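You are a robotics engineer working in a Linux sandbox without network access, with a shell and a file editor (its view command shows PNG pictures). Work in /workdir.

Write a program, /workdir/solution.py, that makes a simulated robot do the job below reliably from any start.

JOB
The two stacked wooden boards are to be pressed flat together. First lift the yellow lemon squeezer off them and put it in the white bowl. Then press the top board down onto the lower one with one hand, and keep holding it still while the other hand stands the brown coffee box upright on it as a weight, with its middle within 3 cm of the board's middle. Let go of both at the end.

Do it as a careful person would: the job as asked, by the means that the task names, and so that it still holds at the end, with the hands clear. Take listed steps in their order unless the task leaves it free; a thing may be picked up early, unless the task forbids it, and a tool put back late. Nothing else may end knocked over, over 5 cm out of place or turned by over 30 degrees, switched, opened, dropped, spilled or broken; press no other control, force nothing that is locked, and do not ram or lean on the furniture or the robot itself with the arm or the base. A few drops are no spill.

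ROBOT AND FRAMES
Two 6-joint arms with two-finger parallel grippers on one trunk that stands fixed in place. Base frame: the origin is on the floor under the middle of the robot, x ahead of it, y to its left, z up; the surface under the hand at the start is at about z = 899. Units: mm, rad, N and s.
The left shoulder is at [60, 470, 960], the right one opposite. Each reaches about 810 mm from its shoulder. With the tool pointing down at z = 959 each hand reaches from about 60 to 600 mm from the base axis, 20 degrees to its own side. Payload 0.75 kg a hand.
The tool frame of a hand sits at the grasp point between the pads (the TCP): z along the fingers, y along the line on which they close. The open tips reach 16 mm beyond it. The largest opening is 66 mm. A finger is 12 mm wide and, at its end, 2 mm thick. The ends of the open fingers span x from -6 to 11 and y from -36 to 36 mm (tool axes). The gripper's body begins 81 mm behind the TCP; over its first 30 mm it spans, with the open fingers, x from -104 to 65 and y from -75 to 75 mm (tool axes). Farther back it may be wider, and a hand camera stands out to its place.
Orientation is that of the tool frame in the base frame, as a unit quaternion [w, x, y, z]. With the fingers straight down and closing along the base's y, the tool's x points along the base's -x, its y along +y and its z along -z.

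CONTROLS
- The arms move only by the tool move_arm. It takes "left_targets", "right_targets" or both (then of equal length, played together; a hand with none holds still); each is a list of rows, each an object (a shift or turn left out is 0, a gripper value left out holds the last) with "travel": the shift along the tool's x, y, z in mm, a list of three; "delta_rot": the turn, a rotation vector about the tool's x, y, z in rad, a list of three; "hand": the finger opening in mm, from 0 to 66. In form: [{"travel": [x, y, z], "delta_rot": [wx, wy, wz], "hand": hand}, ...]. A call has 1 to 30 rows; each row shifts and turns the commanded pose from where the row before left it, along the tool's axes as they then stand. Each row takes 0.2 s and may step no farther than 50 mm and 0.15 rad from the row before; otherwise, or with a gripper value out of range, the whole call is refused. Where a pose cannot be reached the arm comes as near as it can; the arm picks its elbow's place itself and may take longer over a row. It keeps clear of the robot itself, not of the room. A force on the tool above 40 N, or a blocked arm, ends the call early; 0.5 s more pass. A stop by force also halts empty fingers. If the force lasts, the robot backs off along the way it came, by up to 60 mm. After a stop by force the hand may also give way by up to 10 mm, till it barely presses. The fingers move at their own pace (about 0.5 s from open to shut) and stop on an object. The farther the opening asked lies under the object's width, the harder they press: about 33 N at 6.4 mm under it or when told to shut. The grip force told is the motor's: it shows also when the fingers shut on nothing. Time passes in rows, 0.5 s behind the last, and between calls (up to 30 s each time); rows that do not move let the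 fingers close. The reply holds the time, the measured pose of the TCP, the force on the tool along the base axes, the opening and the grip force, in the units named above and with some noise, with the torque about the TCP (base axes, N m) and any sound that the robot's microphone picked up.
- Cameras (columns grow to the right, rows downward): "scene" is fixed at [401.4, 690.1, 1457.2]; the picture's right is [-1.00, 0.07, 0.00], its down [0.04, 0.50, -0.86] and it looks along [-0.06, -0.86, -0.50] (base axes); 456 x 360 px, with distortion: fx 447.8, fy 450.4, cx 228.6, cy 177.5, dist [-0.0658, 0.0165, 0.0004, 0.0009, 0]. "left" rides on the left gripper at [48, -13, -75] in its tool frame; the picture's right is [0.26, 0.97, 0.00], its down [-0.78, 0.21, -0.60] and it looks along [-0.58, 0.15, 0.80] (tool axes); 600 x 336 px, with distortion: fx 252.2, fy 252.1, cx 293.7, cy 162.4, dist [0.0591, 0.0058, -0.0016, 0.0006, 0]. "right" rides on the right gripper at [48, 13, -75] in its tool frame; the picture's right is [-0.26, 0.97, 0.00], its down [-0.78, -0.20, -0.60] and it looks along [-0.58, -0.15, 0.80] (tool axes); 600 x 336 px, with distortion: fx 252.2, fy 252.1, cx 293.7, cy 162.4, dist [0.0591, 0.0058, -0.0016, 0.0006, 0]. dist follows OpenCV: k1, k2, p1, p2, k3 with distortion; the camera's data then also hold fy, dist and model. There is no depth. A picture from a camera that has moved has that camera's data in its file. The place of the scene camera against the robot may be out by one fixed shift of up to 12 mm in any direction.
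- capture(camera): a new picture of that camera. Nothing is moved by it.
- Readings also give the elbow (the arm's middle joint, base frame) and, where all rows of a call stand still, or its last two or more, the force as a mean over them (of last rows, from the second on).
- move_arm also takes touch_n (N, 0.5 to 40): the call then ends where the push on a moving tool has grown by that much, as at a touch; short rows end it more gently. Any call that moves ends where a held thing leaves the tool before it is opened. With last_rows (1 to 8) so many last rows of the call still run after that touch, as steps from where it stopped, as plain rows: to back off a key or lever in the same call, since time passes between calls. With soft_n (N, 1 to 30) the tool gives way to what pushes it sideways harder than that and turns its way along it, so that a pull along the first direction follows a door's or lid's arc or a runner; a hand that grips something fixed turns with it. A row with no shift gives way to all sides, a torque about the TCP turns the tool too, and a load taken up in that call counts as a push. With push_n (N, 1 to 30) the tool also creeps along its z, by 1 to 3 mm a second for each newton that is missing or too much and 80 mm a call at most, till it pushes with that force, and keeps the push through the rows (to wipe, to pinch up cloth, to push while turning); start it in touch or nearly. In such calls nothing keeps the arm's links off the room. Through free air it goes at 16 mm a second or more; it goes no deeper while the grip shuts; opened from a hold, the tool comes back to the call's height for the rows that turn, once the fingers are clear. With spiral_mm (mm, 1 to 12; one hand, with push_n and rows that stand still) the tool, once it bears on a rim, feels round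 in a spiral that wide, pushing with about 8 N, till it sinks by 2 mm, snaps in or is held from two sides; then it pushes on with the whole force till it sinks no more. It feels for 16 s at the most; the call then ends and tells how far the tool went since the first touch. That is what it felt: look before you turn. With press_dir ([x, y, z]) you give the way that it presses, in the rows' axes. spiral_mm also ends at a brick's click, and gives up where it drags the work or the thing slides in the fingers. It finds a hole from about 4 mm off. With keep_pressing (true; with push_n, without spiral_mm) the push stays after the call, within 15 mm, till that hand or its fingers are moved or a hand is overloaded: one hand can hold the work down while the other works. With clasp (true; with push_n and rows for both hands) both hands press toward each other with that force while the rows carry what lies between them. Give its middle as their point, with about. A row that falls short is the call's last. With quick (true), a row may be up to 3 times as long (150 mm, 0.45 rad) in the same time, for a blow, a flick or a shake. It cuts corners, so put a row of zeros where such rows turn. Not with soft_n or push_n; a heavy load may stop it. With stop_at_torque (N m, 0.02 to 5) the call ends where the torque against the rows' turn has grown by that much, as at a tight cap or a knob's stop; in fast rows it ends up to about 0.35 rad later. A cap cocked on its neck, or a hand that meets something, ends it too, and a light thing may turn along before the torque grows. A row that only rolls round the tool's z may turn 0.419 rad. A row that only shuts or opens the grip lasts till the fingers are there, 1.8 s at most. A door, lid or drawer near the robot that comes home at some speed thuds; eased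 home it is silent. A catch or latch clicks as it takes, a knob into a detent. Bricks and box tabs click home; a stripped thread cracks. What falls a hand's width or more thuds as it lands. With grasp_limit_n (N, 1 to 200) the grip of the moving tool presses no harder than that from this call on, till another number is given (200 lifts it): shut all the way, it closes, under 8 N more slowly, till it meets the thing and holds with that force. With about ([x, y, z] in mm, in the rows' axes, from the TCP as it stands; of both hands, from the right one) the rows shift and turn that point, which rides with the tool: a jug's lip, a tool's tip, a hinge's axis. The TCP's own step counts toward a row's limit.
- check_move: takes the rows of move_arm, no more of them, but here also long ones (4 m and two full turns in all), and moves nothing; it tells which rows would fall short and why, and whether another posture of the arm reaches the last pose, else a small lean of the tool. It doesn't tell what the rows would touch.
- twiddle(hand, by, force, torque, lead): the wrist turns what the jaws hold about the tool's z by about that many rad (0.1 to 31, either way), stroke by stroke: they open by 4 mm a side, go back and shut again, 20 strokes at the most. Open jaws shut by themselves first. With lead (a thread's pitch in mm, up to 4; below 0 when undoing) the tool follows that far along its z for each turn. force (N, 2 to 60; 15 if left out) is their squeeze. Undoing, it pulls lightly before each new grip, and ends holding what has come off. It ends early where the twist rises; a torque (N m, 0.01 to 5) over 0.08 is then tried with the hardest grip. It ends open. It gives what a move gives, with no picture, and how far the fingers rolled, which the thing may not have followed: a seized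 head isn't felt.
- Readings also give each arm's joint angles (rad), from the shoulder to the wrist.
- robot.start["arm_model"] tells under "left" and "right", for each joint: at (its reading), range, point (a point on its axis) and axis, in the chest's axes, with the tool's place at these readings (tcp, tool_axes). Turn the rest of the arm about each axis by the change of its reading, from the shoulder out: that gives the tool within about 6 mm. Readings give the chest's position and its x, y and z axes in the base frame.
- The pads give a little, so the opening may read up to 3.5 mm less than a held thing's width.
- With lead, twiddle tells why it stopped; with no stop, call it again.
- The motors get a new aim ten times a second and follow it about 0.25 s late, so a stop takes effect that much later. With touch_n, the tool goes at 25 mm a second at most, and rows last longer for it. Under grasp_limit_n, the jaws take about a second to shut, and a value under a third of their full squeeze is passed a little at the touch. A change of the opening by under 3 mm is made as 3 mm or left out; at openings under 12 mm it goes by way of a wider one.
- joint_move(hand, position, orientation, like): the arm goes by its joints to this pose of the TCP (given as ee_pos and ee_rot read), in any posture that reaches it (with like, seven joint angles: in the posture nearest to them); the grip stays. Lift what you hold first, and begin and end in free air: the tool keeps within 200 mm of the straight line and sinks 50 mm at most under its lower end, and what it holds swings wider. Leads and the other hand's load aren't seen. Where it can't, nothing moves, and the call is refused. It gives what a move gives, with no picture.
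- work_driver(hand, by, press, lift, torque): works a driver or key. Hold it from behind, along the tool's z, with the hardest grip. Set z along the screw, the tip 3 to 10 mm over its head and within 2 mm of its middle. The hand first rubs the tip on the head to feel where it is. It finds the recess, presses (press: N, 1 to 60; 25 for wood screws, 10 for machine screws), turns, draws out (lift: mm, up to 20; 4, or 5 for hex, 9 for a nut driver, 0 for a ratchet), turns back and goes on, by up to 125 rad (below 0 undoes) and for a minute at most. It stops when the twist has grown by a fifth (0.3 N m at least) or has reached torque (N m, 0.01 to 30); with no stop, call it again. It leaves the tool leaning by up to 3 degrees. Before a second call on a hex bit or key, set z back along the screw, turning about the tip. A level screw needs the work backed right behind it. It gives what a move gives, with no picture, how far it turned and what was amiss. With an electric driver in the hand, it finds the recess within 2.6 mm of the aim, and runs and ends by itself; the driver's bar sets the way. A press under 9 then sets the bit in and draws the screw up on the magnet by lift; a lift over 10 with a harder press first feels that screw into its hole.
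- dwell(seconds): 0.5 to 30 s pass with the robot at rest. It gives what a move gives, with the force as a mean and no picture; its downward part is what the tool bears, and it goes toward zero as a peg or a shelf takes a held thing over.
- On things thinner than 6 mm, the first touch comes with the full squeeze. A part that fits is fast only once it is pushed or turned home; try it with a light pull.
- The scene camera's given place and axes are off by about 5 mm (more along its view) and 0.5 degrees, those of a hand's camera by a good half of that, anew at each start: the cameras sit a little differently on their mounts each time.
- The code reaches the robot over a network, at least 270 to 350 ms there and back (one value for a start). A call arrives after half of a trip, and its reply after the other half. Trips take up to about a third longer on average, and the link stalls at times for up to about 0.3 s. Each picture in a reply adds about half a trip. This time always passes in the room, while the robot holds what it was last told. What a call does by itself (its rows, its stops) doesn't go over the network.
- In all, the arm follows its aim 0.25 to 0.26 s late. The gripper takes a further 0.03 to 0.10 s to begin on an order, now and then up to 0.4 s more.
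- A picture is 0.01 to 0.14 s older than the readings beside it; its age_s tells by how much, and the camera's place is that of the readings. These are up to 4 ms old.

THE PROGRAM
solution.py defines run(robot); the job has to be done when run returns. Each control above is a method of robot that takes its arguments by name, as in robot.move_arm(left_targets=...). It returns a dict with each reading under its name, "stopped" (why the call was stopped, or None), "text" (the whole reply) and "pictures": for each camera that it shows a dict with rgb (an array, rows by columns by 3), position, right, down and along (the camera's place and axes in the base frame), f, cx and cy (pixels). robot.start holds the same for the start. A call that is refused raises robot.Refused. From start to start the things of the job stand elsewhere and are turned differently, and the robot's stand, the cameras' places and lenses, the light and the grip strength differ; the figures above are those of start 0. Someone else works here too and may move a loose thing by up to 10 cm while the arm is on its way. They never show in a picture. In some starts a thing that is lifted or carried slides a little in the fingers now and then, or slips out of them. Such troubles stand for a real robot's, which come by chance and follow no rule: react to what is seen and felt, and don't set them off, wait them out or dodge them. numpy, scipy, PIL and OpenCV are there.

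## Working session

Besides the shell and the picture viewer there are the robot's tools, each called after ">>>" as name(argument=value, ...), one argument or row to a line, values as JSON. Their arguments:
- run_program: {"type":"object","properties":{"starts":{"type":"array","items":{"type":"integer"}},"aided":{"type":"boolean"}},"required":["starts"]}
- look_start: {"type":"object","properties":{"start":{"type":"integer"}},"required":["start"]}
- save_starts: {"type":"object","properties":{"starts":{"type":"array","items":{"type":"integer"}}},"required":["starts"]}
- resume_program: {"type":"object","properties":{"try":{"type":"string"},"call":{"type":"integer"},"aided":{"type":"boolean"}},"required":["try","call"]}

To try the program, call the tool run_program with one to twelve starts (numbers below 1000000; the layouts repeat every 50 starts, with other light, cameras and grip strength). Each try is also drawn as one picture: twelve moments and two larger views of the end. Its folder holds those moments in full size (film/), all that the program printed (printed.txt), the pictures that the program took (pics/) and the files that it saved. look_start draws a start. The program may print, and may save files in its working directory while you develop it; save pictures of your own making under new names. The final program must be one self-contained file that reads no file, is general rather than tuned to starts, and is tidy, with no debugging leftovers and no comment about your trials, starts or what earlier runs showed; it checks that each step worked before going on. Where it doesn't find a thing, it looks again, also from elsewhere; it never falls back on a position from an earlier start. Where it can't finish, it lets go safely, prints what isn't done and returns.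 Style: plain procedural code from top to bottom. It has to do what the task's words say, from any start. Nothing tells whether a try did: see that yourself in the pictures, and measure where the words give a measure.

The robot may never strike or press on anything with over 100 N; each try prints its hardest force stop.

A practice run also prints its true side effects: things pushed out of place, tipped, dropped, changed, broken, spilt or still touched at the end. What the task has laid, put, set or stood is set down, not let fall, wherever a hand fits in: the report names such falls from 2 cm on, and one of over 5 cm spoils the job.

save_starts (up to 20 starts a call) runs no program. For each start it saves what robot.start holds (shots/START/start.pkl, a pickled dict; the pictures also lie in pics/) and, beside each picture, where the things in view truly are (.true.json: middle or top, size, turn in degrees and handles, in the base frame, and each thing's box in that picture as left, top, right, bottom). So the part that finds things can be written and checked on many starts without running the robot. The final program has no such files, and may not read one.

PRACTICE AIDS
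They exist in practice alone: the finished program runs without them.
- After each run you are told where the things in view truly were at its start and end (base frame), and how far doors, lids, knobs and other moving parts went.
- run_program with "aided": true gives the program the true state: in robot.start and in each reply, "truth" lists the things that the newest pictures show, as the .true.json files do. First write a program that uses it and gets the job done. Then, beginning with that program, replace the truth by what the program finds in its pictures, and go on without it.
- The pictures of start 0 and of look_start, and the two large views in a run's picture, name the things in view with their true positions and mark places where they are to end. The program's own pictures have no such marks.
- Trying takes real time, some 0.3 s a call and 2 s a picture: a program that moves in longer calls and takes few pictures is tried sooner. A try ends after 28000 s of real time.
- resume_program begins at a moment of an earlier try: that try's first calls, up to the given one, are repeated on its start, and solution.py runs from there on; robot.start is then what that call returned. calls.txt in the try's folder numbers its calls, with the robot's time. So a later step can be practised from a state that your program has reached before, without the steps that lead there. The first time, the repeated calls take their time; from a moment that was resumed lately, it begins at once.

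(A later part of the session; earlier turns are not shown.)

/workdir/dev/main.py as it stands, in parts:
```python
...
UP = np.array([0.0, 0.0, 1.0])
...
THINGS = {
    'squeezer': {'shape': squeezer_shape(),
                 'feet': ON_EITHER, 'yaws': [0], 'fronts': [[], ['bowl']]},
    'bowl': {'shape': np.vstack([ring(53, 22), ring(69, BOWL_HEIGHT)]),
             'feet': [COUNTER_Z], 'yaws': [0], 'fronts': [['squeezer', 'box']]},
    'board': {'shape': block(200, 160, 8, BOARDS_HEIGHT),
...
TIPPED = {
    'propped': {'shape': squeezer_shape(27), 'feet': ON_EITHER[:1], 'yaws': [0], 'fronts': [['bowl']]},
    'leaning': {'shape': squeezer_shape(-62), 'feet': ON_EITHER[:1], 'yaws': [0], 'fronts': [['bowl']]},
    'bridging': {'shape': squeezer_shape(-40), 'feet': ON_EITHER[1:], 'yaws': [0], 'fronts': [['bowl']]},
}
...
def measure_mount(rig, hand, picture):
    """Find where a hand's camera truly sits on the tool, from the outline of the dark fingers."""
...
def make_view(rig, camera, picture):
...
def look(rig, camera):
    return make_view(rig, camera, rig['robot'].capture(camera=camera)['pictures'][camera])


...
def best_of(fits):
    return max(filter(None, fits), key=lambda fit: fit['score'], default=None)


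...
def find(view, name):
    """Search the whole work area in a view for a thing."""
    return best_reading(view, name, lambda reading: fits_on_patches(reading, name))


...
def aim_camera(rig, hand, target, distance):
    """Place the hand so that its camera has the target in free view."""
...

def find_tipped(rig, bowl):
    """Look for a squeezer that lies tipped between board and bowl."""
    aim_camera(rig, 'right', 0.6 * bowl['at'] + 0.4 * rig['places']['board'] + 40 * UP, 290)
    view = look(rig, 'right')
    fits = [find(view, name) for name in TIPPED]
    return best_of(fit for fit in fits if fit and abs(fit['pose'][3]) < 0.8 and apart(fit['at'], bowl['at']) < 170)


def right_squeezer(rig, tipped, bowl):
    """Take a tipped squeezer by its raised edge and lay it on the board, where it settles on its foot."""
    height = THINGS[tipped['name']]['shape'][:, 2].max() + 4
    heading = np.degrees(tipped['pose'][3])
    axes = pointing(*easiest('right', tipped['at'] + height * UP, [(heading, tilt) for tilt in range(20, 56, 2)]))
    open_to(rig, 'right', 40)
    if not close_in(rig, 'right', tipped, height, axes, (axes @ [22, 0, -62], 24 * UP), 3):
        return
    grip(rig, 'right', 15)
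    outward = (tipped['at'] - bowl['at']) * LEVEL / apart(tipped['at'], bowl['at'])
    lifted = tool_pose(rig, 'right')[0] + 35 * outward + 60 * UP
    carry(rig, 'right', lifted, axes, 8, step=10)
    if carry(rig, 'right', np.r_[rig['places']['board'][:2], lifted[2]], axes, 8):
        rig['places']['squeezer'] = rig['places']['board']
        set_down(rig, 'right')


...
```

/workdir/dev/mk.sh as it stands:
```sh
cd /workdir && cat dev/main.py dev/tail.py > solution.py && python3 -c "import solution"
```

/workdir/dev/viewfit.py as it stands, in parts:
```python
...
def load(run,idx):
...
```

```bash
cd /workdir && export OMP_NUM_THREADS=1 OPENBLAS_NUM_THREADS=1 && cat > dev/tipfit2.py <<'EOF'
import sys,glob,re,pickle,numpy as np,os
sys.path.insert(0,'dev')
import main as M
from multiprocessing import Pool
def job(r):
    if not os.path.exists(r+'/log.pkl'): return []
    L=pickle.load(open(r+'/log.pkl','rb'));st=L[0][1]
    if 'truth' not in st: return []
    rig={'now':st,'mounts':{},'tints':{}}
    for h in('left','right'): rig['mounts'][h]=M.measure_mount(rig,h,st['pictures'][h])
    for c,p in st['pictures'].items(): M.make_view(rig,c,p)
    out=[];cnt={}
    for i,(w,rep) in enumerate(L[1:],1):
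        if not w.startswith('cap'): rig['now']=rep;continue
        if 'right' not in rep['pictures']: continue
        T={t['name']:t for t in rep.get('truth') or []}
        t=T.get('lemon squeezer');b=T.get('cereal bowl')
        if not t or not b or t['tilt']<15 or 'lower_into' in w or 'close_in' in w: continue
        key=(round(t['tilt']/6),w[:12]);cnt[key]=cnt.get(key,0)+1
        if cnt[key]>2: continue
        v=M.make_view(rig,'right',rep['pictures']['right'])
        bf=M.find(v,'bowl');off=(bf['at']-[*b['centre'][:2],900]) if bf else np.zeros(3)
        d=np.array(t['centre'][:2])-b['centre'][:2]
        s='%s %3d %-8s t%3d z%d az%4.0f d%3.0f '%(r[5:],i,w[4:12],t['tilt'],t['centre'][2],np.degrees(np.arctan2(d[1],d[0]))-90,np.hypot(*d))
        for n in ('squeezer',*M.TIPPED):
            f=M.find(v,n)
            if f:
                sh=M.THINGS[n]['shape'];c=M.Rotation.from_rotvec(f['pose'][3]*M.UP).apply((sh[:24].mean(0)+sh[48:].mean(0))/2)+f['at']
                e=f['at'][:2]-off[:2]-b['centre'][:2]
                s+='| %s %.2f y%3.0f az%3.0f e%s '%(n[:4],f['score'],np.degrees(f['pose'][3]),np.degrees(np.arctan2(e[1],e[0]))-90,np.round(c-t['centre']-off).astype(int))
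        out.append(s)
    return out
if __name__=='__main__':
    for o in Pool(8).map(job,[r for a in sys.argv[1:] for r in sorted(glob.glob(a))]):
        for s in o: print(s)
EOF
timeout 560 python dev/tipfit2.py 'runs/034*' 'runs/035*' 'runs/036*' 'runs/037*' 'runs/038*' 'runs/039*'
```

```text
034_start140  20 seek:468 t 62 z938 az   9 d 99 
034_start140  22 seek:468 t 62 z938 az   9 d 99 | lean 0.75 y 11 az  8 e[0 3 1] 
034_start140  49 draw_ont t 62 z938 az   9 d 99 | lean 0.75 y 12 az  9 e[0 2 1] 
034_start140  51 draw_ont t 62 z938 az   9 d 99 
034_start140 164 seek:468 t 70 z939 az -48 d 97 | lean 0.66 y-39 az-46 e[ 6 14 -1] 
034_start140 166 seek:468 t 70 z939 az -48 d 97 | lean 0.61 y-38 az-47 e[-2  6 -2] 
034_start140 193 draw_ont t 70 z939 az -48 d 97 | lean 0.69 y-37 az-46 e[-6  4  0] 
034_start140 195 draw_ont t 70 z939 az -48 d 97 
034_start70  20 seek:468 t 48 z961 az  10 d 92 | lean 0.62 y 28 az-12 e[ 24  14 -24] 
034_start70  22 seek:468 t 48 z961 az  10 d 92 | brid 0.75 y 24 az -3 e[ 6  5 -3] 
034_start70  49 draw_ont t 48 z961 az  10 d 92 | brid 0.75 y 23 az -3 e[ 6  6 -3] 
034_start70  51 draw_ont t 48 z961 az  10 d 92 
034_start71  58 seek:468 t 33 z957 az  -9 d102 | lean 0.62 y-21 az-16 e[ 16   6 -19] | brid 0.66 y-11 az-15 e[ 8  0 -1] 
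034_start71  60 seek:468 t 33 z957 az  -9 d102 | brid 0.80 y-12 az-16 e[ 8 -6  0] 
034_start71  87 draw_ont t 33 z957 az  -9 d102 | brid 0.75 y-12 az-12 e[ 5 -6 -3] 
034_start71  89 draw_ont t 33 z957 az  -9 d102 
034_start82  21 seek:468 t120 z932 az  24 d 77 
034_start82  23 seek:468 t120 z932 az  24 d 77 | lean 0.69 y 34 az 12 e[ 6 11  5] 
034_start82  50 draw_ont t120 z932 az  24 d 77 | lean 0.66 y 35 az 11 e[ 7 11  6] 
034_start82  52 draw_ont t120 z932 az  24 d 77 
034_start82 138 seek:468 t 63 z938 az  19 d 99 | lean 0.63 y 14 az 10 e[14  4 -2] 
034_start82 140 seek:468 t 63 z938 az  19 d 99 | lean 0.73 y 12 az 11 e[14  1 -1] 
034_start82 167 draw_ont t 63 z938 az  19 d 99 | lean 0.71 y 13 az 11 e[13  0  0] 
034_start82 169 draw_ont t 63 z938 az  19 d 99 
034_start82 209 seek:468 t148 z917 az  13 d125 | prop 0.62 y 17 az  8 e[17  3  9] 
034_start82 211 seek:468 t148 z917 az  13 d125 | prop 0.86 y 12 az  7 e[16 -2 12] | lean 0.83 y 94 az -0 e[ 8  3 17] 
034_start82 238 draw_ont t148 z917 az  13 d125 | prop 0.87 y 11 az  7 e[16 -4 14] | lean 0.84 y 83 az  1 e[ 6  3 18] 
034_start82 241 draw_ont t148 z917 az  13 d125 
034_start84  31 seek:468 t 72 z939 az   8 d 97 
034_start84  33 seek:468 t 72 z939 az   8 d 97 | lean 0.65 y -2 az  6 e[ 8 -1 -2] 
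034_start84  60 draw_ont t 72 z939 az   8 d 97 | lean 0.63 y -0 az  5 e[ 8 -3 -2] 
034_start84  63 draw_ont t 72 z939 az   8 d 97 
034_start84  80 seek:468 t 45 z936 az  20 d103 
034_start84  82 seek:468 t 45 z936 az  20 d103 | lean 0.61 y139 az 17 e[ -9 -10   4] 
034_start84 109 draw_ont t 45 z936 az  20 d103 
034_start84 112 draw_ont t 45 z936 az  20 d103 
034_start84 167 seek:468 t148 z917 az   7 d189 
034_start84 169 seek:468 t148 z917 az   7 d189 
034_start84 196 draw_ont t148 z917 az   7 d189 | lean 0.76 y147 az  6 e[-10  -7  18] 
034_start84 198 draw_ont t148 z917 az   7 d189 
034_start90  23 seek:468 t 72 z939 az -19 d 94 
034_start90  25 seek:468 t 72 z939 az -19 d 94 | lean 0.72 y-14 az-22 e[ 8 14 -2] 
034_start90  52 draw_ont t 72 z939 az -19 d 94 
034_start90  54 draw_ont t 72 z939 az -19 d 94 
034_start90 118 seek:468 t 77 z939 az -12 d 91 
034_start90 120 seek:468 t 77 z939 az -12 d 91 
034_start90 147 draw_ont t 77 z939 az -12 d 91 
034_start90 149 draw_ont t 77 z939 az -12 d 91 
034_start90 188 seek:468 t 59 z938 az  -9 d101 
034_start90 190 seek:468 t 59 z938 az  -9 d101 | lean 0.59 y-18 az -6 e[ 0  7 -2] 
034_start90 217 draw_ont t 59 z938 az  -9 d101 | lean 0.68 y-18 az -3 e[-5  0  1] 
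034_start90 219 draw_ont t 59 z938 az  -9 d101 
035_start140  31 seek:461 t 58 z938 az   8 d102 
035_start140  33 seek:461 t 58 z938 az   8 d102 | lean 0.76 y  9 az  8 e[-1  1  0] 
035_start140  60 lift_ove t 58 z938 az   8 d102 | lean 0.76 y  9 az  7 e[0 2 1] 
035_start140  64 lift_ove t 58 z938 az   8 d102 
035_start70  21 seek:461 t 53 z959 az  11 d 93 | lean 0.66 y 15 az -7 e[ 22  14 -23] 
035_start70  23 seek:461 t 53 z959 az  11 d 93 | lean 0.73 y 15 az  2 e[  9  -2 -17] | brid 0.67 y 21 az -2 e[ 7  6 -2] 
035_start70  50 lift_ove t 53 z959 az  11 d 93 | lean 0.72 y 16 az  3 e[  8  -4 -16] | brid 0.64 y 19 az -0 e[ 7  4 -2] 
035_start70  53 lift_ove t 53 z959 az  11 d 93 
035_start84  20 seek:461 t 58 z938 az  21 d102 
035_start84  22 seek:461 t 58 z938 az  21 d102 | lean 0.83 y 16 az 19 e[ 8 -7  0] 
035_start84  49 lift_ove t 58 z938 az  21 d102 | lean 0.84 y 16 az 18 e[ 9 -7 -1] 
035_start84  53 lift_ove t 58 z938 az  21 d102 
035_start90  23 seek:461 t 59 z938 az   5 d102 
035_start90  25 seek:461 t 59 z938 az   5 d102 | lean 0.74 y  4 az  3 e[ 3  7 -1] 
035_start90  52 lift_ove t 59 z938 az   5 d102 | lean 0.76 y  5 az  4 e[1 4 0] 
035_start90  58 lift_ove t 59 z938 az   5 d102 | lean 0.58 y  5 az 12 e[-10   0   1] 
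036_start109  21 seek:466 t148 z917 az  46 d112 | sque 0.68 y -4 az 55 e[ -6 -17  19] | prop 0.65 y 25 az 44 e[  0 -12  13] 
036_start109  23 seek:466 t148 z917 az  46 d112 | sque 0.64 y-38 az 48 e[ 4 -8  6] | prop 0.69 y 10 az 41 e[  1 -17  14] | brid 0.64 y 58 az 62 e[-15 -25  47] 
036_start110  24 seek:466 t 35 z958 az   9 d100 | brid 0.60 y  1 az 17 e[-3 -7  5] 
036_start110  26 seek:466 t 35 z958 az   9 d100 | brid 0.95 y -2 az 16 e[-1 -6  1] 
036_start110  54 lift_ove t 35 z958 az   9 d100 | lean 0.61 y  3 az  6 e[  6  -4 -16] | brid 0.86 y -0 az 15 e[-1 -4  0] 
036_start110  57 lift_ove t 35 z958 az   9 d100 
036_start120  21 seek:466 t 26 z931 az  22 d 82 
036_start120  23 seek:466 t 26 z931 az  22 d 82 | sque 0.62 y -6 az 27 e[-4 -7 13] | prop 0.79 y  3 az 15 e[ 3  3 -1] | lean 0.64 y 87 az  9 e[-3  5  4] 
036_start120  63 lift_ove t 26 z931 az  22 d 82 | sque 0.61 y-16 az 26 e[-3 -7 12] | prop 0.73 y  2 az 14 e[ 3  4 -2] | brid 0.67 y 84 az  7 e[-11   1  21] 
036_start120  66 lift_ove t 26 z931 az  22 d 82 
036_start120 223 seek:466 t 29 z932 az  20 d 80 
036_start156  20 seek:466 t 37 z959 az   7 d 98 
036_start156  22 seek:466 t 37 z959 az   7 d 98 | brid 0.86 y 14 az  2 e[ 2 -6 -1] 
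036_start156  50 lift_ove t 37 z959 az   7 d 98 | prop 0.66 y-137 az-22 e[ 15   5 -28] | brid 0.83 y 14 az  3 e[ 1 -4 -1] 
036_start156  53 lift_ove t 37 z959 az   7 d 98 | lean 0.62 y124 az-12 e[ 14 -15 -21] 
036_start156  63 seek:466 t 26 z931 az  -6 d 81 
036_start156  65 seek:466 t 26 z931 az  -6 d 81 | prop 0.69 y  4 az -4 e[ 2  0 -1] 
036_start156  93 lift_ove t 26 z931 az  -6 d 81 | prop 0.65 y  3 az -4 e[ 2  0 -2] 
036_start156  97 lift_ove t 26 z931 az  -6 d 81 
036_start82  21 seek:466 t 25 z931 az  17 d 81 
036_start82  23 seek:466 t 25 z931 az  17 d 81 | prop 0.79 y -2 az  6 e[9 3 1] | lean 0.77 y 85 az -1 e[4 2 8] 
036_start82 101 lift_ove t 25 z931 az  17 d 81 | prop 0.73 y -3 az  6 e[10  2  0] | lean 0.62 y 78 az  1 e[2 6 7] 
036_start82 104 lift_ove t 25 z931 az  17 d 81 
036_start82 113 seek:466 t 32 z933 az  23 d 80 
036_start82 115 seek:466 t 32 z933 az  23 d 80 | prop 0.77 y -6 az 10 e[ 8 -1 -3] | lean 0.69 y 77 az  4 e[4 7 2] | brid 0.61 y 80 az -2 e[ 0  1 20] 
036_start82 143 lift_ove t 32 z933 az  23 d 80 | prop 0.72 y -5 az 10 e[ 8 -2 -2] | brid 0.58 y 73 az -1 e[ 0  3 19] 
036_start82 146 lift_ove t 32 z933 az  23 d 80 
038_start120  23 seek:467 t 29 z932 az   8 d 81 
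038_start120  25 seek:467 t 29 z932 az   8 d 81 | prop 0.75 y -0 az  3 e[ 4  3 -2] | lean 0.65 y 83 az -4 e[-4  7  4] 
038_start120  53 right_sq t 29 z932 az   8 d 81 | prop 0.70 y  1 az  4 e[ 2  3 -3] 
038_start120  56 right_sq t 29 z932 az   8 d 81 
038_start120 138 seek:467 t 26 z931 az -12 d127 | prop 0.85 y  1 az-11 e[ 8  6 -1] | brid 0.73 y176 az-10 e[ 1  3 24] 
038_start120 140 seek:467 t 26 z931 az -12 d127 | prop 0.97 y  6 az -7 e[-2  0  0] | lean 0.96 y103 az-17 e[-6  2  3] 
038_start120 168 right_sq t 26 z931 az -12 d127 | prop 0.89 y  5 az -8 e[ 1  1 -1] | lean 0.85 y100 az-18 e[-4  7  0] 
038_start120 171 right_sq t 26 z931 az -12 d127 
038_start156  30 seek:467 t 28 z932 az   9 d 84 
038_start156  32 seek:467 t 28 z932 az   9 d 84 | prop 0.75 y  4 az  7 e[ 1 -2 -3] | lean 0.65 y 92 az -2 e[-6 -5  6] 
038_start156  60 right_sq t 28 z932 az   9 d 84 | prop 0.72 y  3 az  7 e[ 1 -2 -3] 
038_start156  63 right_sq t 28 z932 az   9 d 84 
038_start156 252 seek:467 t 37 z934 az   8 d 78 
038_start156 254 seek:467 t 37 z934 az   8 d 78 | prop 0.68 y  2 az  7 e[-1 -5 -3] 
038_start156 282 right_sq t 37 z934 az   8 d 78 | prop 0.72 y  2 az  6 e[ 0 -3 -4] | lean 0.62 y 73 az -1 e[-9  8  0] 
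038_start156 284 right_sq t 37 z934 az   8 d 78 | prop 0.75 y  2 az  4 e[ 4 -7 -2] 
038_start82  30 seek:467 t 27 z931 az  29 d 90 | prop 0.68 y  3 az 16 e[10  6 -1] 
038_start82  32 seek:467 t 27 z931 az  29 d 90 | sque 0.63 y -3 az 29 e[ 2 -3 12] | prop 0.85 y -0 az 17 e[6 3 2] | lean 0.71 y 81 az 11 e[6 6 8] 
038_start82  70 right_sq t 27 z931 az  29 d 90 | sque 0.73 y  5 az 27 e[ 4 -3 10] | prop 0.83 y -6 az 14 e[9 2 1] | brid 0.83 y 81 az  6 e[ 1  9 17] 
038_start82  73 right_sq t 27 z931 az  29 d 90 
038_start82  83 seek:467 t 28 z932 az  28 d 84 | lean 0.64 y107 az 10 e[3 8 0] 
038_start82  85 seek:467 t 28 z932 az  28 d 84 | prop 0.80 y -3 az 14 e[9 3 0] | lean 0.78 y 85 az  9 e[6 6 6] 
038_start82 125 right_sq t 28 z932 az  28 d 84 | sque 0.68 y-10 az 29 e[ 2 -6 14] | prop 0.79 y -4 az 14 e[ 9  1 -1] | lean 0.62 y 75 az 12 e[3 6 5] | brid 0.67 y 74 az  4 e[ 2  5 19] 
038_start82 128 right_sq t 28 z932 az  28 d 84 | prop 0.65 y -2 az-233 e[-163 -262   -4] 
038_start90  31 seek:467 t126 z931 az  -4 d 81 
038_start90  33 seek:467 t126 z931 az  -4 d 81 
038_start90  61 right_sq t126 z931 az  -4 d 81 
038_start90  64 right_sq t126 z931 az  -4 d 81 
038_start90  86 seek:467 t148 z941 az  -7 d172 
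038_start90  88 seek:467 t148 z941 az  -7 d172 
038_start90 116 right_sq t148 z941 az  -7 d172 
038_start90 149 right_sq t148 z941 az  -7 d172 
039_start110  30 seek:467 t 61 z938 az  51 d101 
039_start110  32 seek:467 t 61 z938 az  51 d101 | lean 0.71 y 55 az 52 e[ 2 -3  2] 
039_start110  59 put_sque t 61 z938 az  51 d101 | lean 0.66 y 48 az 48 e[-1  9 -5] 
039_start120  21 seek:467 t 36 z958 az   7 d100 | lean 0.67 y -3 az -4 e[ 21  20 -21] 
039_start120  23 seek:467 t 36 z958 az   7 d100 | brid 0.84 y -1 az 10 e[ 2 -3  1] 
039_start120  50 put_sque t 36 z958 az   7 d100 | brid 0.86 y -1 az  9 e[ 3 -4  2] 
039_start156  22 seek:467 t 66 z939 az  47 d 98 | lean 0.64 y 44 az 45 e[ 3  4 -2] 
039_start156  24 seek:467 t 66 z939 az  47 d 98 | lean 0.65 y 43 az 49 e[ 3 -2 -4] 
039_start156  51 put_sque t 66 z939 az  47 d 98 | lean 0.67 y 42 az 48 e[ 3 -1 -4] 
039_start71  20 seek:467 t 41 z960 az   1 d 95 
039_start71  22 seek:467 t 41 z960 az   1 d 95 | brid 0.71 y -1 az-10 e[13 -1 -3] 
039_start71  49 put_sque t 41 z960 az   1 d 95 | brid 0.72 y -2 az -8 e[12 -1 -5] 
039_start82  31 seek:467 t 26 z931 az  37 d 99 | prop 0.74 y -4 az 21 e[10  4 -1] 
039_start82  33 seek:467 t 26 z931 az  37 d 99 | prop 0.91 y -2 az 22 e[7 5 2] 
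039_start82 116 put_sque t 26 z931 az  37 d 99 | sque 0.66 y-13 az 35 e[ 4 -1  9] | prop 0.88 y -5 az 21 e[8 4 2] | brid 0.94 y 85 az 16 e[ 1  9 16] 
039_start90  23 seek:467 t 59 z938 az  -7 d101 
039_start90  25 seek:467 t 59 z938 az  -7 d101 | lean 0.70 y-11 az -3 e[-3  4  1] 
039_start90  52 put_sque t 59 z938 az  -7 d101 | lean 0.66 y-14 az -3 e[-3  3  1] 
```

```bash
cd /workdir && cp dev/main.py dev/main_v5a.py && python - <<'EOF'
p='dev/main.py';s=open(p).read()
old=s[s.index('def find_tipped'):s.index('def right_squeezer')]
new='''def tipped_beside(fit, bowl):
    """Whether a tipped squeezer lies next to the bowl and slopes toward it or away from it."""
    sideways, outward, _ = Rotation.from_rotvec(-fit['pose'][3] * UP).apply(fit['at'] - bowl['at'])
    return abs(sideways) < outward < 170


def find_tipped(rig, bowl):
    """Look for a squeezer that lies tipped between board and bowl."""
    aim_camera(rig, 'right', 0.6 * bowl['at'] + 0.4 * rig['places']['board'] + 40 * UP, 290)
    view = look(rig, 'right')
    fits = [find(view, name) for name in TIPPED]
    return best_of(fit for fit in fits if fit and tipped_beside(fit, bowl))


'''
s=s.replace(old,new)
open(p,'w').write(s)
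EOF
awk 'length>125' dev/main.py; sh dev/mk.sh && cat dev/fake4.py >> solution.py && python -c "import ast;ast.parse(open('solution.py').read())" && echo ok
```

```text
ok
```

>>> run_program(
  starts=[110,140,84,109,77,59],
  aided=true,
)

```text
start 110: the program ran to its end; ended at 76 s after 58 calls; force stops 0; side effects: lemon squeezer was dropped, not set down; lemon squeezer was let fall 5 cm into its place; picture: runs/040_start110/film.png
truly, at the start (base frame, mm): lemon squeezer middle [440.0, 50.0, 942.0], turned 90.0 degrees; cereal bowl middle [463.0, -132.0, 930.0], turned 4.0 degrees; wooden board middle [440.0, 50.0, 918.0], turned 180.0 degrees; ground coffee box middle [357.0, 238.0, 970.0], turned 90.0 degrees; wooden board middle [440.0, 50.0, 906.0], turned 180.0 degrees; bread roll middle [468.0, 380.0, 923.0]; kitchen timer dial middle [388.0, -280.0, 932.0], turned to 0.0 degrees (shut 0.0, open 327.0); kitchen timer middle [388.0, -280.0, 912.0], turned -90.0 degrees; egg middle [361.0, 560.0, 924.0], turned -121.0 degrees; red mug middle [650.0, -179.0, 946.0], turned -85.0 degrees; cloth drawer middle [512.0, 205.0, 737.0], slid to -0.0 (shut 0.0, open 408.0); dinner plate middle [688.0, 200.0, 912.0], turned -93.0 degrees; small egg tray middle [358.0, 580.0, 911.0], turned -90.0 degrees
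truly, at the end (base frame, mm): lemon squeezer middle [437.0, -55.0, 931.0], turned 113.0 degrees; cereal bowl middle [463.0, -132.0, 930.0], turned 4.0 degrees; wooden board middle [440.0, 50.0, 918.0], turned -180.0 degrees; ground coffee box middle [357.0, 238.0, 970.0], turned 90.0 degrees; kitchen timer dial middle [388.0, -280.0, 932.0], turned to 0.0 degrees (shut 0.0, open 327.0); kitchen timer middle [388.0, -280.0, 912.0], turned -90.0 degrees; wooden board middle [440.0, 50.0, 906.0], turned -180.0 degrees; bread roll middle [468.0, 380.0, 923.0]; egg middle [361.0, 560.0, 924.0], turned -121.0 degrees; red mug middle [650.0, -179.0, 946.0], turned -85.0 degrees; small egg tray middle [358.0, 580.0, 911.0], turned -90.0 degrees; egg middle [362.0, 607.0, 924.0], turned -154.0 degrees; mini oven temperature dial middle [451.0, 668.0, 1092.0], turned to 0.0 degrees (shut 0.0, open 270.0); mini oven timer dial middle [451.0, 668.0, 994.0], turned to -0.0 degrees (shut 0.0, open 270.0)
truly, parts that move: kitchen timer dial turns from 0 (shut) to 327 (open) degrees: 0 at the start, 0 to 0 on the way, 0 at the end; cloth drawer slides from 0 (shut) to 408 (open) mm: -0 at the start, -0 to -0 on the way, -0 at the end; mini oven temperature dial turns from 0 (shut) to 270 (open) degrees: 0 at the start, 0 to 0 on the way, 0 at the end; mini oven timer dial turns from 0 (shut) to 270 (open) degrees: -0 at the start, -0 to -0 on the way, -0 at the end; sandwich press plate turns from 0 (shut) to 100 (open) degrees: -0 at the start, -0 to -0 on the way, -0 at the end
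Not done: put the lemon squeezer in the bowl
Not done: press the top board down
Not done: stand the coffee box on the middle of the board

start 140: the program ran to its end; ended at 162 s after 124 calls; force stops 0; side effects: none; picture: runs/040_start140/film.png
truly, at the start (base frame, mm): lemon squeezer middle [490.0, -50.0, 942.0], turned 90.0 degrees; cereal bowl middle [486.0, -249.0, 930.0], turned -88.0 degrees; wooden board middle [490.0, -50.0, 918.0], turned 180.0 degrees; ground coffee box middle [538.0, 160.0, 970.0], turned 90.0 degrees; wooden board middle [490.0, -50.0, 906.0], turned 180.0 degrees; kitchen timer dial middle [438.0, -380.0, 932.0], turned to 0.0 degrees (shut 0.0, open 327.0); bread roll middle [518.0, 280.0, 923.0]; kitchen timer middle [438.0, -380.0, 912.0], turned -90.0 degrees; egg middle [411.0, 460.0, 924.0], turned -121.0 degrees
truly, at the end (base frame, mm): lemon squeezer middle [483.0, -242.0, 925.0], turned 61.0 degrees; cereal bowl middle [483.0, -241.0, 930.0], turned -87.0 degrees; wooden board middle [489.0, -40.0, 918.0], turned 178.0 degrees; ground coffee box middle [538.0, 160.0, 970.0], turned 90.0 degrees; kitchen timer dial middle [438.0, -380.0, 932.0], turned to 0.0 degrees (shut 0.0, open 327.0); kitchen timer middle [438.0, -380.0, 912.0], turned -90.0 degrees; egg middle [411.0, 460.0, 924.0], turned -121.0 degrees; small egg tray middle [408.0, 480.0, 911.0], turned -90.0 degrees; egg middle [412.0, 507.0, 924.0], turned -154.0 degrees; wooden board middle [490.0, -46.0, 906.0], turned 179.0 degrees; bread roll middle [518.0, 280.0, 923.0]; red mug middle [700.0, -279.0, 946.0], turned -85.0 degrees; mini oven timer dial middle [501.0, 568.0, 994.0], turned to -0.0 degrees (shut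 0.0, open 270.0); dishwasher start button middle [340.0, 400.0, 771.0], slid to -0.0 (shut 0.0, open 2.0); sandwich press plate middle [651.0, -600.0, 993.0], turned to -0.0 degrees (shut 0.0, open 100.0)
truly, parts that move: kitchen timer dial turns from 0 (shut) to 327 (open) degrees: 0 at the start, 0 to 0 on the way, 0 at the end; mini oven timer dial turns from 0 (shut) to 270 (open) degrees: -0 at the start, -0 to -0 on the way, -0 at the end; dishwasher start button slides from 0 (shut) to 2 (open) mm: -0 at the start, -0 to -0 on the way, -0 at the end; sandwich press plate turns from 0 (shut) to 100 (open) degrees: -0 at the start, -0 to -0 on the way, -0 at the end; cloth drawer slides from 0 (shut) to 408 (open) mm: -0 at the start, -0 to -0 on the way, -0 at the end
Not done: press the top board down
Not done: stand the coffee box on the middle of the board

start 84: the program ran to its end; ended at 184 s after 126 calls; force stops 0; side effects: none; picture: runs/040_start84/film.png
truly, at the start (base frame, mm): lemon squeezer middle [490.0, -50.0, 942.0], turned 90.0 degrees; cereal bowl middle [510.0, -250.0, 930.0], turned 90.0 degrees; wooden board middle [490.0, -50.0, 918.0], turned 180.0 degrees; ground coffee box middle [531.0, 151.0, 970.0], turned 90.0 degrees; kitchen timer dial middle [438.0, -380.0, 932.0], turned to 0.0 degrees (shut 0.0, open 327.0); kitchen timer middle [438.0, -380.0, 912.0], turned -90.0 degrees; wooden board middle [490.0, -50.0, 906.0], turned 180.0 degrees; bread roll middle [518.0, 280.0, 923.0]; egg middle [411.0, 460.0, 924.0], turned -121.0 degrees; red mug middle [700.0, -279.0, 946.0], turned -85.0 degrees
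truly, at the end (base frame, mm): lemon squeezer middle [508.0, -247.0, 925.0], turned 25.0 degrees; cereal bowl middle [509.0, -247.0, 930.0], turned 93.0 degrees; wooden board middle [489.0, -35.0, 918.0], turned 178.0 degrees; ground coffee box middle [531.0, 151.0, 970.0], turned 90.0 degrees; kitchen timer dial middle [438.0, -380.0, 932.0], turned to 0.0 degrees (shut 0.0, open 327.0); kitchen timer middle [438.0, -380.0, 912.0], turned -90.0 degrees; egg middle [411.0, 460.0, 924.0], turned -121.0 degrees; small egg tray middle [408.0, 480.0, 911.0], turned -90.0 degrees; egg middle [412.0, 507.0, 924.0], turned -154.0 degrees; wooden board middle [490.0, -49.0, 906.0], turned 180.0 degrees; red mug middle [700.0, -279.0, 946.0], turned -85.0 degrees; mini oven temperature dial middle [501.0, 568.0, 1092.0], turned to -0.0 degrees (shut 0.0, open 270.0); bread roll middle [518.0, 280.0, 923.0]; mini oven timer dial middle [501.0, 568.0, 994.0], turned to -0.0 degrees (shut 0.0, open 270.0); dishwasher start button middle [340.0, 400.0, 771.0], slid to -0.0 (shut 0.0, open 2.0); sandwich press plate middle [651.0, -600.0, 993.0], turned to -0.0 degrees (shut 0.0, open 100.0)
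truly, parts that move: kitchen timer dial turns from 0 (shut) to 327 (open) degrees: 0 at the start, 0 to 0 on the way, 0 at the end; mini oven temperature dial turns from 0 (shut) to 270 (open) degrees: -0 at the start, -0 to -0 on the way, -0 at the end; mini oven timer dial turns from 0 (shut) to 270 (open) degrees: -0 at the start, -0 to -0 on the way, -0 at the end; dishwasher start button slides from 0 (shut) to 2 (open) mm: -0 at the start, -0 to -0 on the way, -0 at the end; sandwich press plate turns from 0 (shut) to 100 (open) degrees: -0 at the start, -0 to -0 on the way, -0 at the end; cloth drawer slides from 0 (shut) to 408 (open) mm: -0 at the start, -0 to -0 on the way, -0 at the end
Not done: press the top board down
Not done: stand the coffee box on the middle of the board

start 109: the program ran to its end; ended at 92 s after 69 calls; force stops 0; side effects: lemon squeezer tipped; lemon squeezer was dropped, not set down; lemon squeezer was let fall 7 cm into its place; picture: runs/040_start109/film.png
truly, at the start (base frame, mm): lemon squeezer middle [490.0, 0.0, 942.0], turned 90.0 degrees; cereal bowl middle [510.0, -200.0, 930.0], turned 90.0 degrees; wooden board middle [490.0, 0.0, 918.0], turned 180.0 degrees; ground coffee box middle [564.0, 205.0, 970.0], turned 90.0 degrees; wooden board middle [490.0, 0.0, 906.0], turned 180.0 degrees; kitchen timer dial middle [438.0, -330.0, 932.0], turned to 0.0 degrees (shut 0.0, open 327.0); kitchen timer middle [438.0, -330.0, 912.0], turned -90.0 degrees; bread roll middle [518.0, 330.0, 923.0]
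truly, at the end (base frame, mm): lemon squeezer middle [480.0, -112.0, 939.0], turned 47.0 degrees; cereal bowl middle [510.0, -200.0, 930.0], turned 90.0 degrees; wooden board middle [490.0, 0.0, 918.0], turned -180.0 degrees; ground coffee box middle [564.0, 205.0, 970.0], turned 90.0 degrees; kitchen timer dial middle [438.0, -330.0, 932.0], turned to 0.0 degrees (shut 0.0, open 327.0); kitchen timer middle [438.0, -330.0, 912.0], turned -90.0 degrees; wooden board middle [490.0, 0.0, 906.0], turned 180.0 degrees; egg middle [411.0, 510.0, 924.0], turned -121.0 degrees; red mug middle [700.0, -229.0, 946.0], turned -85.0 degrees; small egg tray middle [408.0, 530.0, 911.0], turned -90.0 degrees; bread roll middle [518.0, 330.0, 923.0]; egg middle [412.0, 557.0, 924.0], turned -154.0 degrees; dishwasher start button middle [340.0, 450.0, 771.0], slid to -0.0 (shut 0.0, open 2.0); mini oven timer dial middle [501.0, 618.0, 994.0], turned to -0.0 degrees (shut 0.0, open 270.0)
truly, parts that move: kitchen timer dial turns from 0 (shut) to 327 (open) degrees: 0 at the start, 0 to 0 on the way, 0 at the end; dishwasher start button slides from 0 (shut) to 2 (open) mm: -0 at the start, -0 to -0 on the way, -0 at the end; mini oven timer dial turns from 0 (shut) to 270 (open) degrees: -0 at the start, -0 to -0 on the way, -0 at the end; sandwich press plate turns from 0 (shut) to 100 (open) degrees: -0 at the start, -0 to -0 on the way, -0 at the end; cloth drawer slides from 0 (shut) to 408 (open) mm: -0 at the start, -0 to -0 on the way, -0 at the end
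Not done: put the lemon squeezer in the bowl
Not done: press the top board down
Not done: stand the coffee box on the middle of the board

start 77: the program ran to its end; ended at 82 s after 67 calls; force stops 0; side effects: lemon squeezer tipped; lemon squeezer was dropped, not set down; lemon squeezer was let fall 6 cm into its place; picture: runs/040_start77/film.png
truly, at the start (base frame, mm): lemon squeezer middle [440.0, 50.0, 942.0], turned 90.0 degrees; cereal bowl middle [511.0, -132.0, 930.0], turned -96.0 degrees; wooden board middle [440.0, 50.0, 918.0], turned -180.0 degrees; ground coffee box middle [516.0, 192.0, 970.0], turned 90.0 degrees; wooden board middle [440.0, 50.0, 906.0], turned -180.0 degrees; kitchen timer dial middle [388.0, -280.0, 932.0], turned to 0.0 degrees (shut 0.0, open 327.0); kitchen timer middle [388.0, -280.0, 912.0], turned -90.0 degrees; bread roll middle [468.0, 380.0, 923.0]; red mug middle [650.0, -178.0, 946.0], turned -85.0 degrees; egg middle [361.0, 560.0, 924.0], turned -121.0 degrees; cloth drawer middle [512.0, 205.0, 737.0], slid to -0.0 (shut 0.0, open 408.0); dinner plate middle [688.0, 200.0, 912.0], turned -93.0 degrees
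truly, at the end (base frame, mm): lemon squeezer middle [447.0, -63.0, 939.0], turned 43.0 degrees; cereal bowl middle [511.0, -132.0, 930.0], turned -96.0 degrees; wooden board middle [440.0, 50.0, 918.0], turned -180.0 degrees; ground coffee box middle [516.0, 192.0, 970.0], turned 90.0 degrees; kitchen timer dial middle [388.0, -280.0, 932.0], turned to 0.0 degrees (shut 0.0, open 327.0); kitchen timer middle [388.0, -280.0, 912.0], turned -90.0 degrees; wooden board middle [440.0, 50.0, 906.0], turned -180.0 degrees; red mug middle [650.0, -178.0, 946.0], turned -85.0 degrees; bread roll middle [468.0, 380.0, 923.0]; egg middle [361.0, 560.0, 924.0], turned -121.0 degrees; small egg tray middle [358.0, 580.0, 911.0], turned -90.0 degrees; egg middle [362.0, 607.0, 924.0], turned -154.0 degrees; mini oven timer dial middle [450.0, 669.0, 994.0], turned to -0.0 degrees (shut 0.0, open 270.0)
truly, parts that move: kitchen timer dial turns from 0 (shut) to 327 (open) degrees: 0 at the start, 0 to 0 on the way, 0 at the end; cloth drawer slides from 0 (shut) to 408 (open) mm: -0 at the start, -0 to -0 on the way, -0 at the end; sandwich press plate turns from 0 (shut) to 100 (open) degrees: -0 at the start, -0 to -0 on the way, -0 at the end; mini oven temperature dial turns from 0 (shut) to 270 (open) degrees: 0 at the start, 0 to 0 on the way, 0 at the end; mini oven timer dial turns from 0 (shut) to 270 (open) degrees: -0 at the start, -0 to -0 on the way, -0 at the end
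Not done: put the lemon squeezer in the bowl
Not done: press the top board down
Not done: stand the coffee box on the middle of the board

start 59: the program ran to its end; ended at 171 s after 123 calls; force stops 0; side effects: none; picture: runs/040_start59/film.png
truly, at the start (base frame, mm): lemon squeezer middle [490.0, 0.0, 942.0], turned 90.0 degrees; cereal bowl middle [510.0, -200.0, 930.0], turned 90.0 degrees; wooden board middle [490.0, 0.0, 918.0], turned 180.0 degrees; ground coffee box middle [564.0, 205.0, 970.0], turned 90.0 degrees; wooden board middle [490.0, 0.0, 906.0], turned 180.0 degrees; kitchen timer dial middle [438.0, -330.0, 932.0], turned to 0.0 degrees (shut 0.0, open 327.0); kitchen timer middle [438.0, -330.0, 912.0], turned -90.0 degrees; bread roll middle [518.0, 330.0, 923.0]
truly, at the end (base frame, mm): lemon squeezer middle [510.0, -207.0, 925.0], turned 8.0 degrees; cereal bowl middle [511.0, -207.0, 930.0], turned 88.0 degrees; wooden board middle [490.0, 1.0, 918.0], turned 180.0 degrees; ground coffee box middle [564.0, 205.0, 970.0], turned 90.0 degrees; kitchen timer dial middle [438.0, -330.0, 932.0], turned to 0.0 degrees (shut 0.0, open 327.0); kitchen timer middle [438.0, -330.0, 912.0], turned -90.0 degrees; egg middle [411.0, 510.0, 924.0], turned -121.0 degrees; wooden board middle [490.0, 1.0, 906.0], turned 180.0 degrees; red mug middle [700.0, -229.0, 946.0], turned -85.0 degrees; small egg tray middle [408.0, 530.0, 911.0], turned -90.0 degrees; bread roll middle [518.0, 330.0, 923.0]; egg middle [412.0, 557.0, 924.0], turned -154.0 degrees; sandwich press plate middle [651.0, -550.0, 993.0], turned to -0.0 degrees (shut 0.0, open 100.0); dishwasher start button middle [340.0, 450.0, 771.0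], slid to -0.0 (shut 0.0, open 2.0); sandwich press middle [674.0, -550.0, 934.0], turned -90.0 degrees
truly, parts that move: kitchen timer dial turns from 0 (shut) to 327 (open) degrees: 0 at the start, 0 to 0 on the way, 0 at the end; dishwasher start button slides from 0 (shut) to 2 (open) mm: -0 at the start, -0 to -0 on the way, -0 at the end; sandwich press plate turns from 0 (shut) to 100 (open) degrees: -0 at the start, -0 to -0 on the way, -0 at the end; cloth drawer slides from 0 (shut) to 408 (open) mm: -0 at the start, -0 to -0 on the way, -0 at the end; mini oven timer dial turns from 0 (shut) to 270 (open) degrees: -0 at the start, -0 to -0 on the way, -0 at the end; mini oven temperature dial turns from 0 (shut) to 270 (open) degrees: -0 at the start, -0 to -0 on the way, -0 at the end
Not done: press the top board down
Not done: stand the coffee box on the middle of the board
```

```bash
cd /workdir && for s in 110 109 77; do echo == $s; grep -v ' mv ' runs/040_start$s/trace.txt | sed -n '/TRUE drop/,$p' | cut -c1-190; done
```

```text
== 110
     TRUE drop D=101 lemon [437, -55, 931] t27 cereal[463, -132, 930] t0 wooden[440, 50, 918] t0
22 cap right seek:467<put_squeezer_in_bowl:622 squeezer[437, -55, 931] t27 box[357, 238, 970] t0
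22     find bowl at [ 454 -146  896] yaw -8 lean [0.3 0.2] seen 0.88 score 0.85 err [ -9 -14  -4]
24 cap right seek:467<put_squeezer_in_bowl:612 squeezer[437, -55, 931] t27 box[357, 238, 970] t0
24     find squeezer None
25 cap scene seek:470<put_squeezer_in_bowl:612 squeezer[437, -55, 931] t27 box[357, 238, 970] t0
25     find squeezer None
27 cap right seek:467<put_squeezer_in_bowl:612 squeezer[437, -55, 931] t27 box[357, 238, 970] t0
27     find squeezer None
28 cap scene seek:470<put_squeezer_in_bowl:612 squeezer[437, -55, 931] t27 box[357, 238, 970] t0
28     find squeezer None
30 cap right seek:467<put_squeezer_in_bowl:612 squeezer[437, -55, 931] t27 box[357, 238, 970] t0
30     find squeezer None
31 cap scene seek:470<put_squeezer_in_bowl:612 squeezer[437, -55, 931] t27 box[357, 238, 970] t0
31     find squeezer None
33 cap right seek:467<put_squeezer_in_bowl:612 squeezer[437, -55, 931] t27 box[357, 238, 970] t0
33     find squeezer None
34 cap scene seek:470<put_squeezer_in_bowl:612 squeezer[437, -55, 931] t27 box[357, 238, 970] t0
34     find squeezer None
36 cap right seek:467<put_squeezer_in_bowl:612 squeezer[437, -55, 931] t27 box[357, 238, 970] t0
36     find squeezer None
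37 cap scene seek:470<put_squeezer_in_bowl:612 squeezer[437, -55, 931] t27 box[357, 238, 970] t0
37     find squeezer None
39 cap right seek:467<put_squeezer_in_bowl:612 squeezer[437, -55, 931] t27 box[357, 238, 970] t0
39     find squeezer None
40 cap scene seek:470<put_squeezer_in_bowl:612 squeezer[437, -55, 931] t27 box[357, 238, 970] t0
40     find squeezer None
42 cap right seek:467<put_squeezer_in_bowl:612 squeezer[437, -55, 931] t27 box[357, 238, 970] t0
42     find squeezer None
43 cap scene seek:470<put_squeezer_in_bowl:612 squeezer[437, -55, 931] t27 box[357, 238, 970] t0
43     find squeezer None
45 cap right seek:467<put_squeezer_in_bowl:612 squeezer[437, -55, 931] t27 box[357, 238, 970] t0
45     find squeezer None
46 cap scene seek:470<put_squeezer_in_bowl:612 squeezer[437, -55, 931] t27 box[357, 238, 970] t0
46     find squeezer None
48 cap right seek:467<put_squeezer_in_bowl:612 squeezer[437, -55, 931] t27 box[357, 238, 970] t0
48     find squeezer None
49 cap scene seek:470<put_squeezer_in_bowl:612 squeezer[437, -55, 931] t27 box[357, 238, 970] t0
49     find squeezer None
51 cap right put_squeezer_in_bowl:614 squeezer[437, -55, 931] t27 box[357, 238, 970] t0
51     find propped None
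51     find leaning None
51     find bridging None
== 109
     TRUE drop D=91 lemon [480, -112, 939] t73 cereal[510, -200, 930] t0 wooden[490, 0, 918] t0
33 cap right seek:467<put_squeezer_in_bowl:622 squeezer[480, -112, 939] t73 box[564, 205, 970] t0
33     find bowl at [ 507 -214  896] yaw -15 lean [-2.1  0.7] seen 0.91 score 0.91 err [ -3 -14  -4]
35 cap right seek:467<put_squeezer_in_bowl:612 squeezer[480, -112, 939] t73 box[564, 205, 970] t0
35     find squeezer None
36 cap scene seek:470<put_squeezer_in_bowl:612 squeezer[480, -112, 939] t73 box[564, 205, 970] t0
36     find squeezer None
38 cap right seek:467<put_squeezer_in_bowl:612 squeezer[480, -112, 939] t73 box[564, 205, 970] t0
38     find squeezer None
39 cap scene seek:470<put_squeezer_in_bowl:612 squeezer[480, -112, 939] t73 box[564, 205, 970] t0
39     find squeezer None
41 cap right seek:467<put_squeezer_in_bowl:612 squeezer[480, -112, 939] t73 box[564, 205, 970] t0
41     find squeezer None
42 cap scene seek:470<put_squeezer_in_bowl:612 squeezer[480, -112, 939] t73 box[564, 205, 970] t0
42     find squeezer None
44 cap right seek:467<put_squeezer_in_bowl:612 squeezer[480, -112, 939] t73 box[564, 205, 970] t0
44     find squeezer None
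45 cap scene seek:470<put_squeezer_in_bowl:612 squeezer[480, -112, 939] t73 box[564, 205, 970] t0
45     find squeezer None
47 cap right seek:467<put_squeezer_in_bowl:612 squeezer[480, -112, 939] t73 box[564, 205, 970] t0
47     find squeezer None
48 cap scene seek:470<put_squeezer_in_bowl:612 squeezer[480, -112, 939] t73 box[564, 205, 970] t0
48     find squeezer None
50 cap right seek:467<put_squeezer_in_bowl:612 squeezer[480, -112, 939] t73 box[564, 205, 970] t0
50     find squeezer None
51 cap scene seek:470<put_squeezer_in_bowl:612 squeezer[480, -112, 939] t73 box[564, 205, 970] t0
51     find squeezer None
53 cap right seek:467<put_squeezer_in_bowl:612 squeezer[480, -112, 939] t73 box[564, 205, 970] t0
53     find squeezer None
54 cap scene seek:470<put_squeezer_in_bowl:612 squeezer[480, -112, 939] t73 box[564, 205, 970] t0
54     find squeezer None
56 cap right seek:467<put_squeezer_in_bowl:612 squeezer[480, -112, 939] t73 box[564, 205, 970] t0
56     find squeezer None
57 cap scene seek:470<put_squeezer_in_bowl:612 squeezer[480, -112, 939] t73 box[564, 205, 970] t0
57     find squeezer None
59 cap right seek:467<put_squeezer_in_bowl:612 squeezer[480, -112, 939] t73 box[564, 205, 970] t0
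59     find squeezer None
60 cap scene seek:470<put_squeezer_in_bowl:612 squeezer[480, -112, 939] t73 box[564, 205, 970] t0
60     find squeezer None
62 cap right put_squeezer_in_bowl:614 squeezer[480, -112, 939] t73 box[564, 205, 970] t0
62     find propped None
62     find leaning None
62     find bridging None
== 77
     TRUE drop D=85 lemon [447, -63, 939] t75 cereal[511, -132, 930] t0 wooden[440, 50, 918] t0
31 cap right seek:467<put_squeezer_in_bowl:622 squeezer[447, -63, 939] t75 box[516, 192, 970] t0
31     find bowl at [ 503 -133  904] yaw -24 lean [ 1.3 -0.9] seen 0.79 score 0.87 err [-8 -1  4]
33 cap right seek:467<put_squeezer_in_bowl:612 squeezer[447, -63, 939] t75 box[516, 192, 970] t0
33     find squeezer None
34 cap scene seek:470<put_squeezer_in_bowl:612 squeezer[447, -63, 939] t75 box[516, 192, 970] t0
34     find squeezer at [451 -82 912] yaw 12 lean [-0.  0.] seen 0.93 score 0.81 err [  4 -19  31]
36 cap right seek:467<put_squeezer_in_bowl:612 squeezer[447, -63, 939] t75 box[516, 192, 970] t0
36     find squeezer None
37 cap scene seek:470<put_squeezer_in_bowl:612 squeezer[447, -63, 939] t75 box[516, 192, 970] t0
37     find squeezer at [450 -83 912] yaw 13 lean [-0.  0.] seen 0.93 score 0.78 err [  3 -20  31]
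39 cap right seek:467<put_squeezer_in_bowl:612 squeezer[447, -63, 939] t75 box[516, 192, 970] t0
39     find squeezer None
40 cap scene seek:470<put_squeezer_in_bowl:612 squeezer[447, -63, 939] t75 box[516, 192, 970] t0
40     find squeezer at [450 -82 912] yaw 8 lean [-0.  0.] seen 0.93 score 0.77 err [  3 -19  31]
42 cap right seek:467<put_squeezer_in_bowl:612 squeezer[447, -63, 939] t75 box[516, 192, 970] t0
42     find squeezer None
43 cap scene seek:470<put_squeezer_in_bowl:612 squeezer[447, -63, 939] t75 box[516, 192, 970] t0
43     find squeezer at [450 -83 912] yaw 9 lean [-0.  0.] seen 0.93 score 0.78 err [  3 -20  31]
45 cap right seek:467<put_squeezer_in_bowl:612 squeezer[447, -63, 939] t75 box[516, 192, 970] t0
45     find squeezer None
46 cap scene seek:470<put_squeezer_in_bowl:612 squeezer[447, -63, 939] t75 box[516, 192, 970] t0
46     find squeezer at [451 -83 912] yaw 15 lean [-0.  0.] seen 0.89 score 0.79 err [  4 -20  31]
48 cap right seek:467<put_squeezer_in_bowl:612 squeezer[447, -63, 939] t75 box[516, 192, 970] t0
48     find squeezer None
49 cap scene seek:470<put_squeezer_in_bowl:612 squeezer[447, -63, 939] t75 box[516, 192, 970] t0
49     find squeezer at [449 -82 912] yaw 11 lean [-0.  0.] seen 0.93 score 0.74 err [  2 -19  31]
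51 cap right seek:467<put_squeezer_in_bowl:612 squeezer[447, -63, 939] t75 box[516, 192, 970] t0
51     find squeezer None
52 cap scene seek:470<put_squeezer_in_bowl:612 squeezer[447, -63, 939] t75 box[516, 192, 970] t0
52     find squeezer at [451 -82 912] yaw 13 lean [-0.  0.] seen 0.93 score 0.80 err [  4 -19  31]
54 cap right seek:467<put_squeezer_in_bowl:612 squeezer[447, -63, 939] t75 box[516, 192, 970] t0
54     find squeezer None
55 cap scene seek:470<put_squeezer_in_bowl:612 squeezer[447, -63, 939] t75 box[516, 192, 970] t0
55     find squeezer at [451 -82 912] yaw 15 lean [-0.  0.] seen 0.89 score 0.83 err [  4 -19  31]
57 cap right seek:467<put_squeezer_in_bowl:612 squeezer[447, -63, 939] t75 box[516, 192, 970] t0
57     find squeezer None
58 cap scene seek:470<put_squeezer_in_bowl:612 squeezer[447, -63, 939] t75 box[516, 192, 970] t0
58     find squeezer at [451 -83 912] yaw 2 lean [-0.  0.] seen 0.93 score 0.80 err [  4 -20  31]
60 cap right put_squeezer_in_bowl:614 squeezer[447, -63, 939] t75 box[516, 192, 970] t0
60     find propped None
60     find leaning None
60     find bridging None
```

```bash
cd /workdir && export OMP_NUM_THREADS=1 OPENBLAS_NUM_THREADS=1 && timeout 500 python dev/tipfit2.py 'runs/040*'; ls runs/040_start110/pics runs/040_start109/pics runs/040_start77/pics | grep png | tr '\n' ' '
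```

```text
040_start109  33 seek:467 t 73 z939 az  19 d 93 
040_start109  35 seek:467 t 73 z939 az  19 d 93 
040_start109  62 put_sque t 73 z939 az  19 d 93 
040_start110  22 seek:467 t 27 z931 az  19 d 81 | sque 0.62 y -8 az-30 e[278 350   5] 
040_start110  24 seek:467 t 27 z931 az  19 d 81 
040_start110  51 put_sque t 27 z931 az  19 d 81 
040_start140  20 seek:467 t 65 z939 az  13 d 98 
040_start140  22 seek:467 t 65 z939 az  13 d 98 | lean 0.74 y 13 az 12 e[0 5 0] 
040_start140  49 put_sque t 65 z939 az  13 d 98 | lean 0.72 y 14 az 13 e[-1  4  0] 
040_start59  21 seek:467 t 42 z954 az  16 d100 
040_start59  23 seek:467 t 42 z954 az  16 d100 | lean 0.70 y  9 az 17 e[  7 -18 -10] | brid 0.73 y  8 az 18 e[ 5 -8  5] 
040_start59  50 put_sque t 42 z954 az  16 d100 | brid 0.66 y  6 az 15 e[ 8 -5  3] 
040_start77  31 seek:467 t 75 z939 az  43 d 94 
040_start77  33 seek:467 t 75 z939 az  43 d 94 
040_start77  60 put_sque t 75 z939 az  43 d 94 
040_start84  32 seek:467 t 71 z939 az  22 d 95 
040_start84  34 seek:467 t 71 z939 az  22 d 95 | lean 0.59 y 21 az 15 e[ 9  0 -3] 
040_start84  61 put_sque t 71 z939 az  22 d 95 | lean 0.59 y 20 az 16 e[ 9  0 -2] 
000_left.png 000_right.png 000_scene.png 004_right.png 007_right.png 010_right.png 016_right.png 018_right.png 022_right.png 025_right.png 027_right.png 031_right.png 034_scene.png 035_right.png 040_scene.png 041_right.png 043_scene.png 044_right.png 049_right.png 051_right.png 052_scene.png 054_right.png 055_scene.png 057_right.png 058_scene.png 060_right.png 061_scene.png 063_right.png 064_scene.png 066_right.png 067_scene.png 069_right.png 070_scene.png 072_right.png 073_scene.png 075_right.png 076_scene.png 078_right.png 000_left.png 000_right.png 000_scene.png 004_right.png 007_right.png 010_right.png 014_right.png 017_right.png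 020_scene.png 021_right.png 026_scene.png 027_right.png 029_scene.png 030_right.png 035_right.png 037_right.png 038_scene.png 040_right.png 041_scene.png 043_right.png 044_scene.png 046_right.png 047_scene.png 049_right.png 050_scene.png 052_right.png 053_scene.png 055_right.png 056_scene.png 058_right.png 059_scene.png 061_right.png 062_scene.png 064_right.png 000_left.png 000_right.png 000_scene.png 004_right.png 006_right.png 010_right.png 015_right.png 018_right.png 021_right.png 024_right.png 028_right.png 031_scene.png 032_right.png 037_scene.png 038_right.png 040_scene.png 041_right.png 046_right.png 048_right.png 049_scene.png 051_right.png 052_scene.png 054_right.png 055_scene.png 057_right.png 058_scene.png 060_right.png 061_scene.png 063_right.png 064_scene.png 066_right.png 067_scene.png 069_right.png 070_scene.png 072_right.png 073_scene.png 075_right.png 
```

```bash
cd /workdir && python - <<'EOF'
from PIL import Image
fs=['runs/040_start110/pics/064_right.png','runs/040_start109/pics/078_right.png','runs/040_start77/pics/075_right.png']
import glob
ims=[Image.open(sorted(glob.glob('runs/040_start%d/pics/*right.png'%s))[-1]).rotate(180) for s in (110,109,77)]
W=Image.new('RGB',(1200,672))
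for i,im in enumerate(ims): W.paste(im,(600*(i%2),336*(i//2)))
W.save('/tmp/t.png')
EOF
```

```text
(no output)
```

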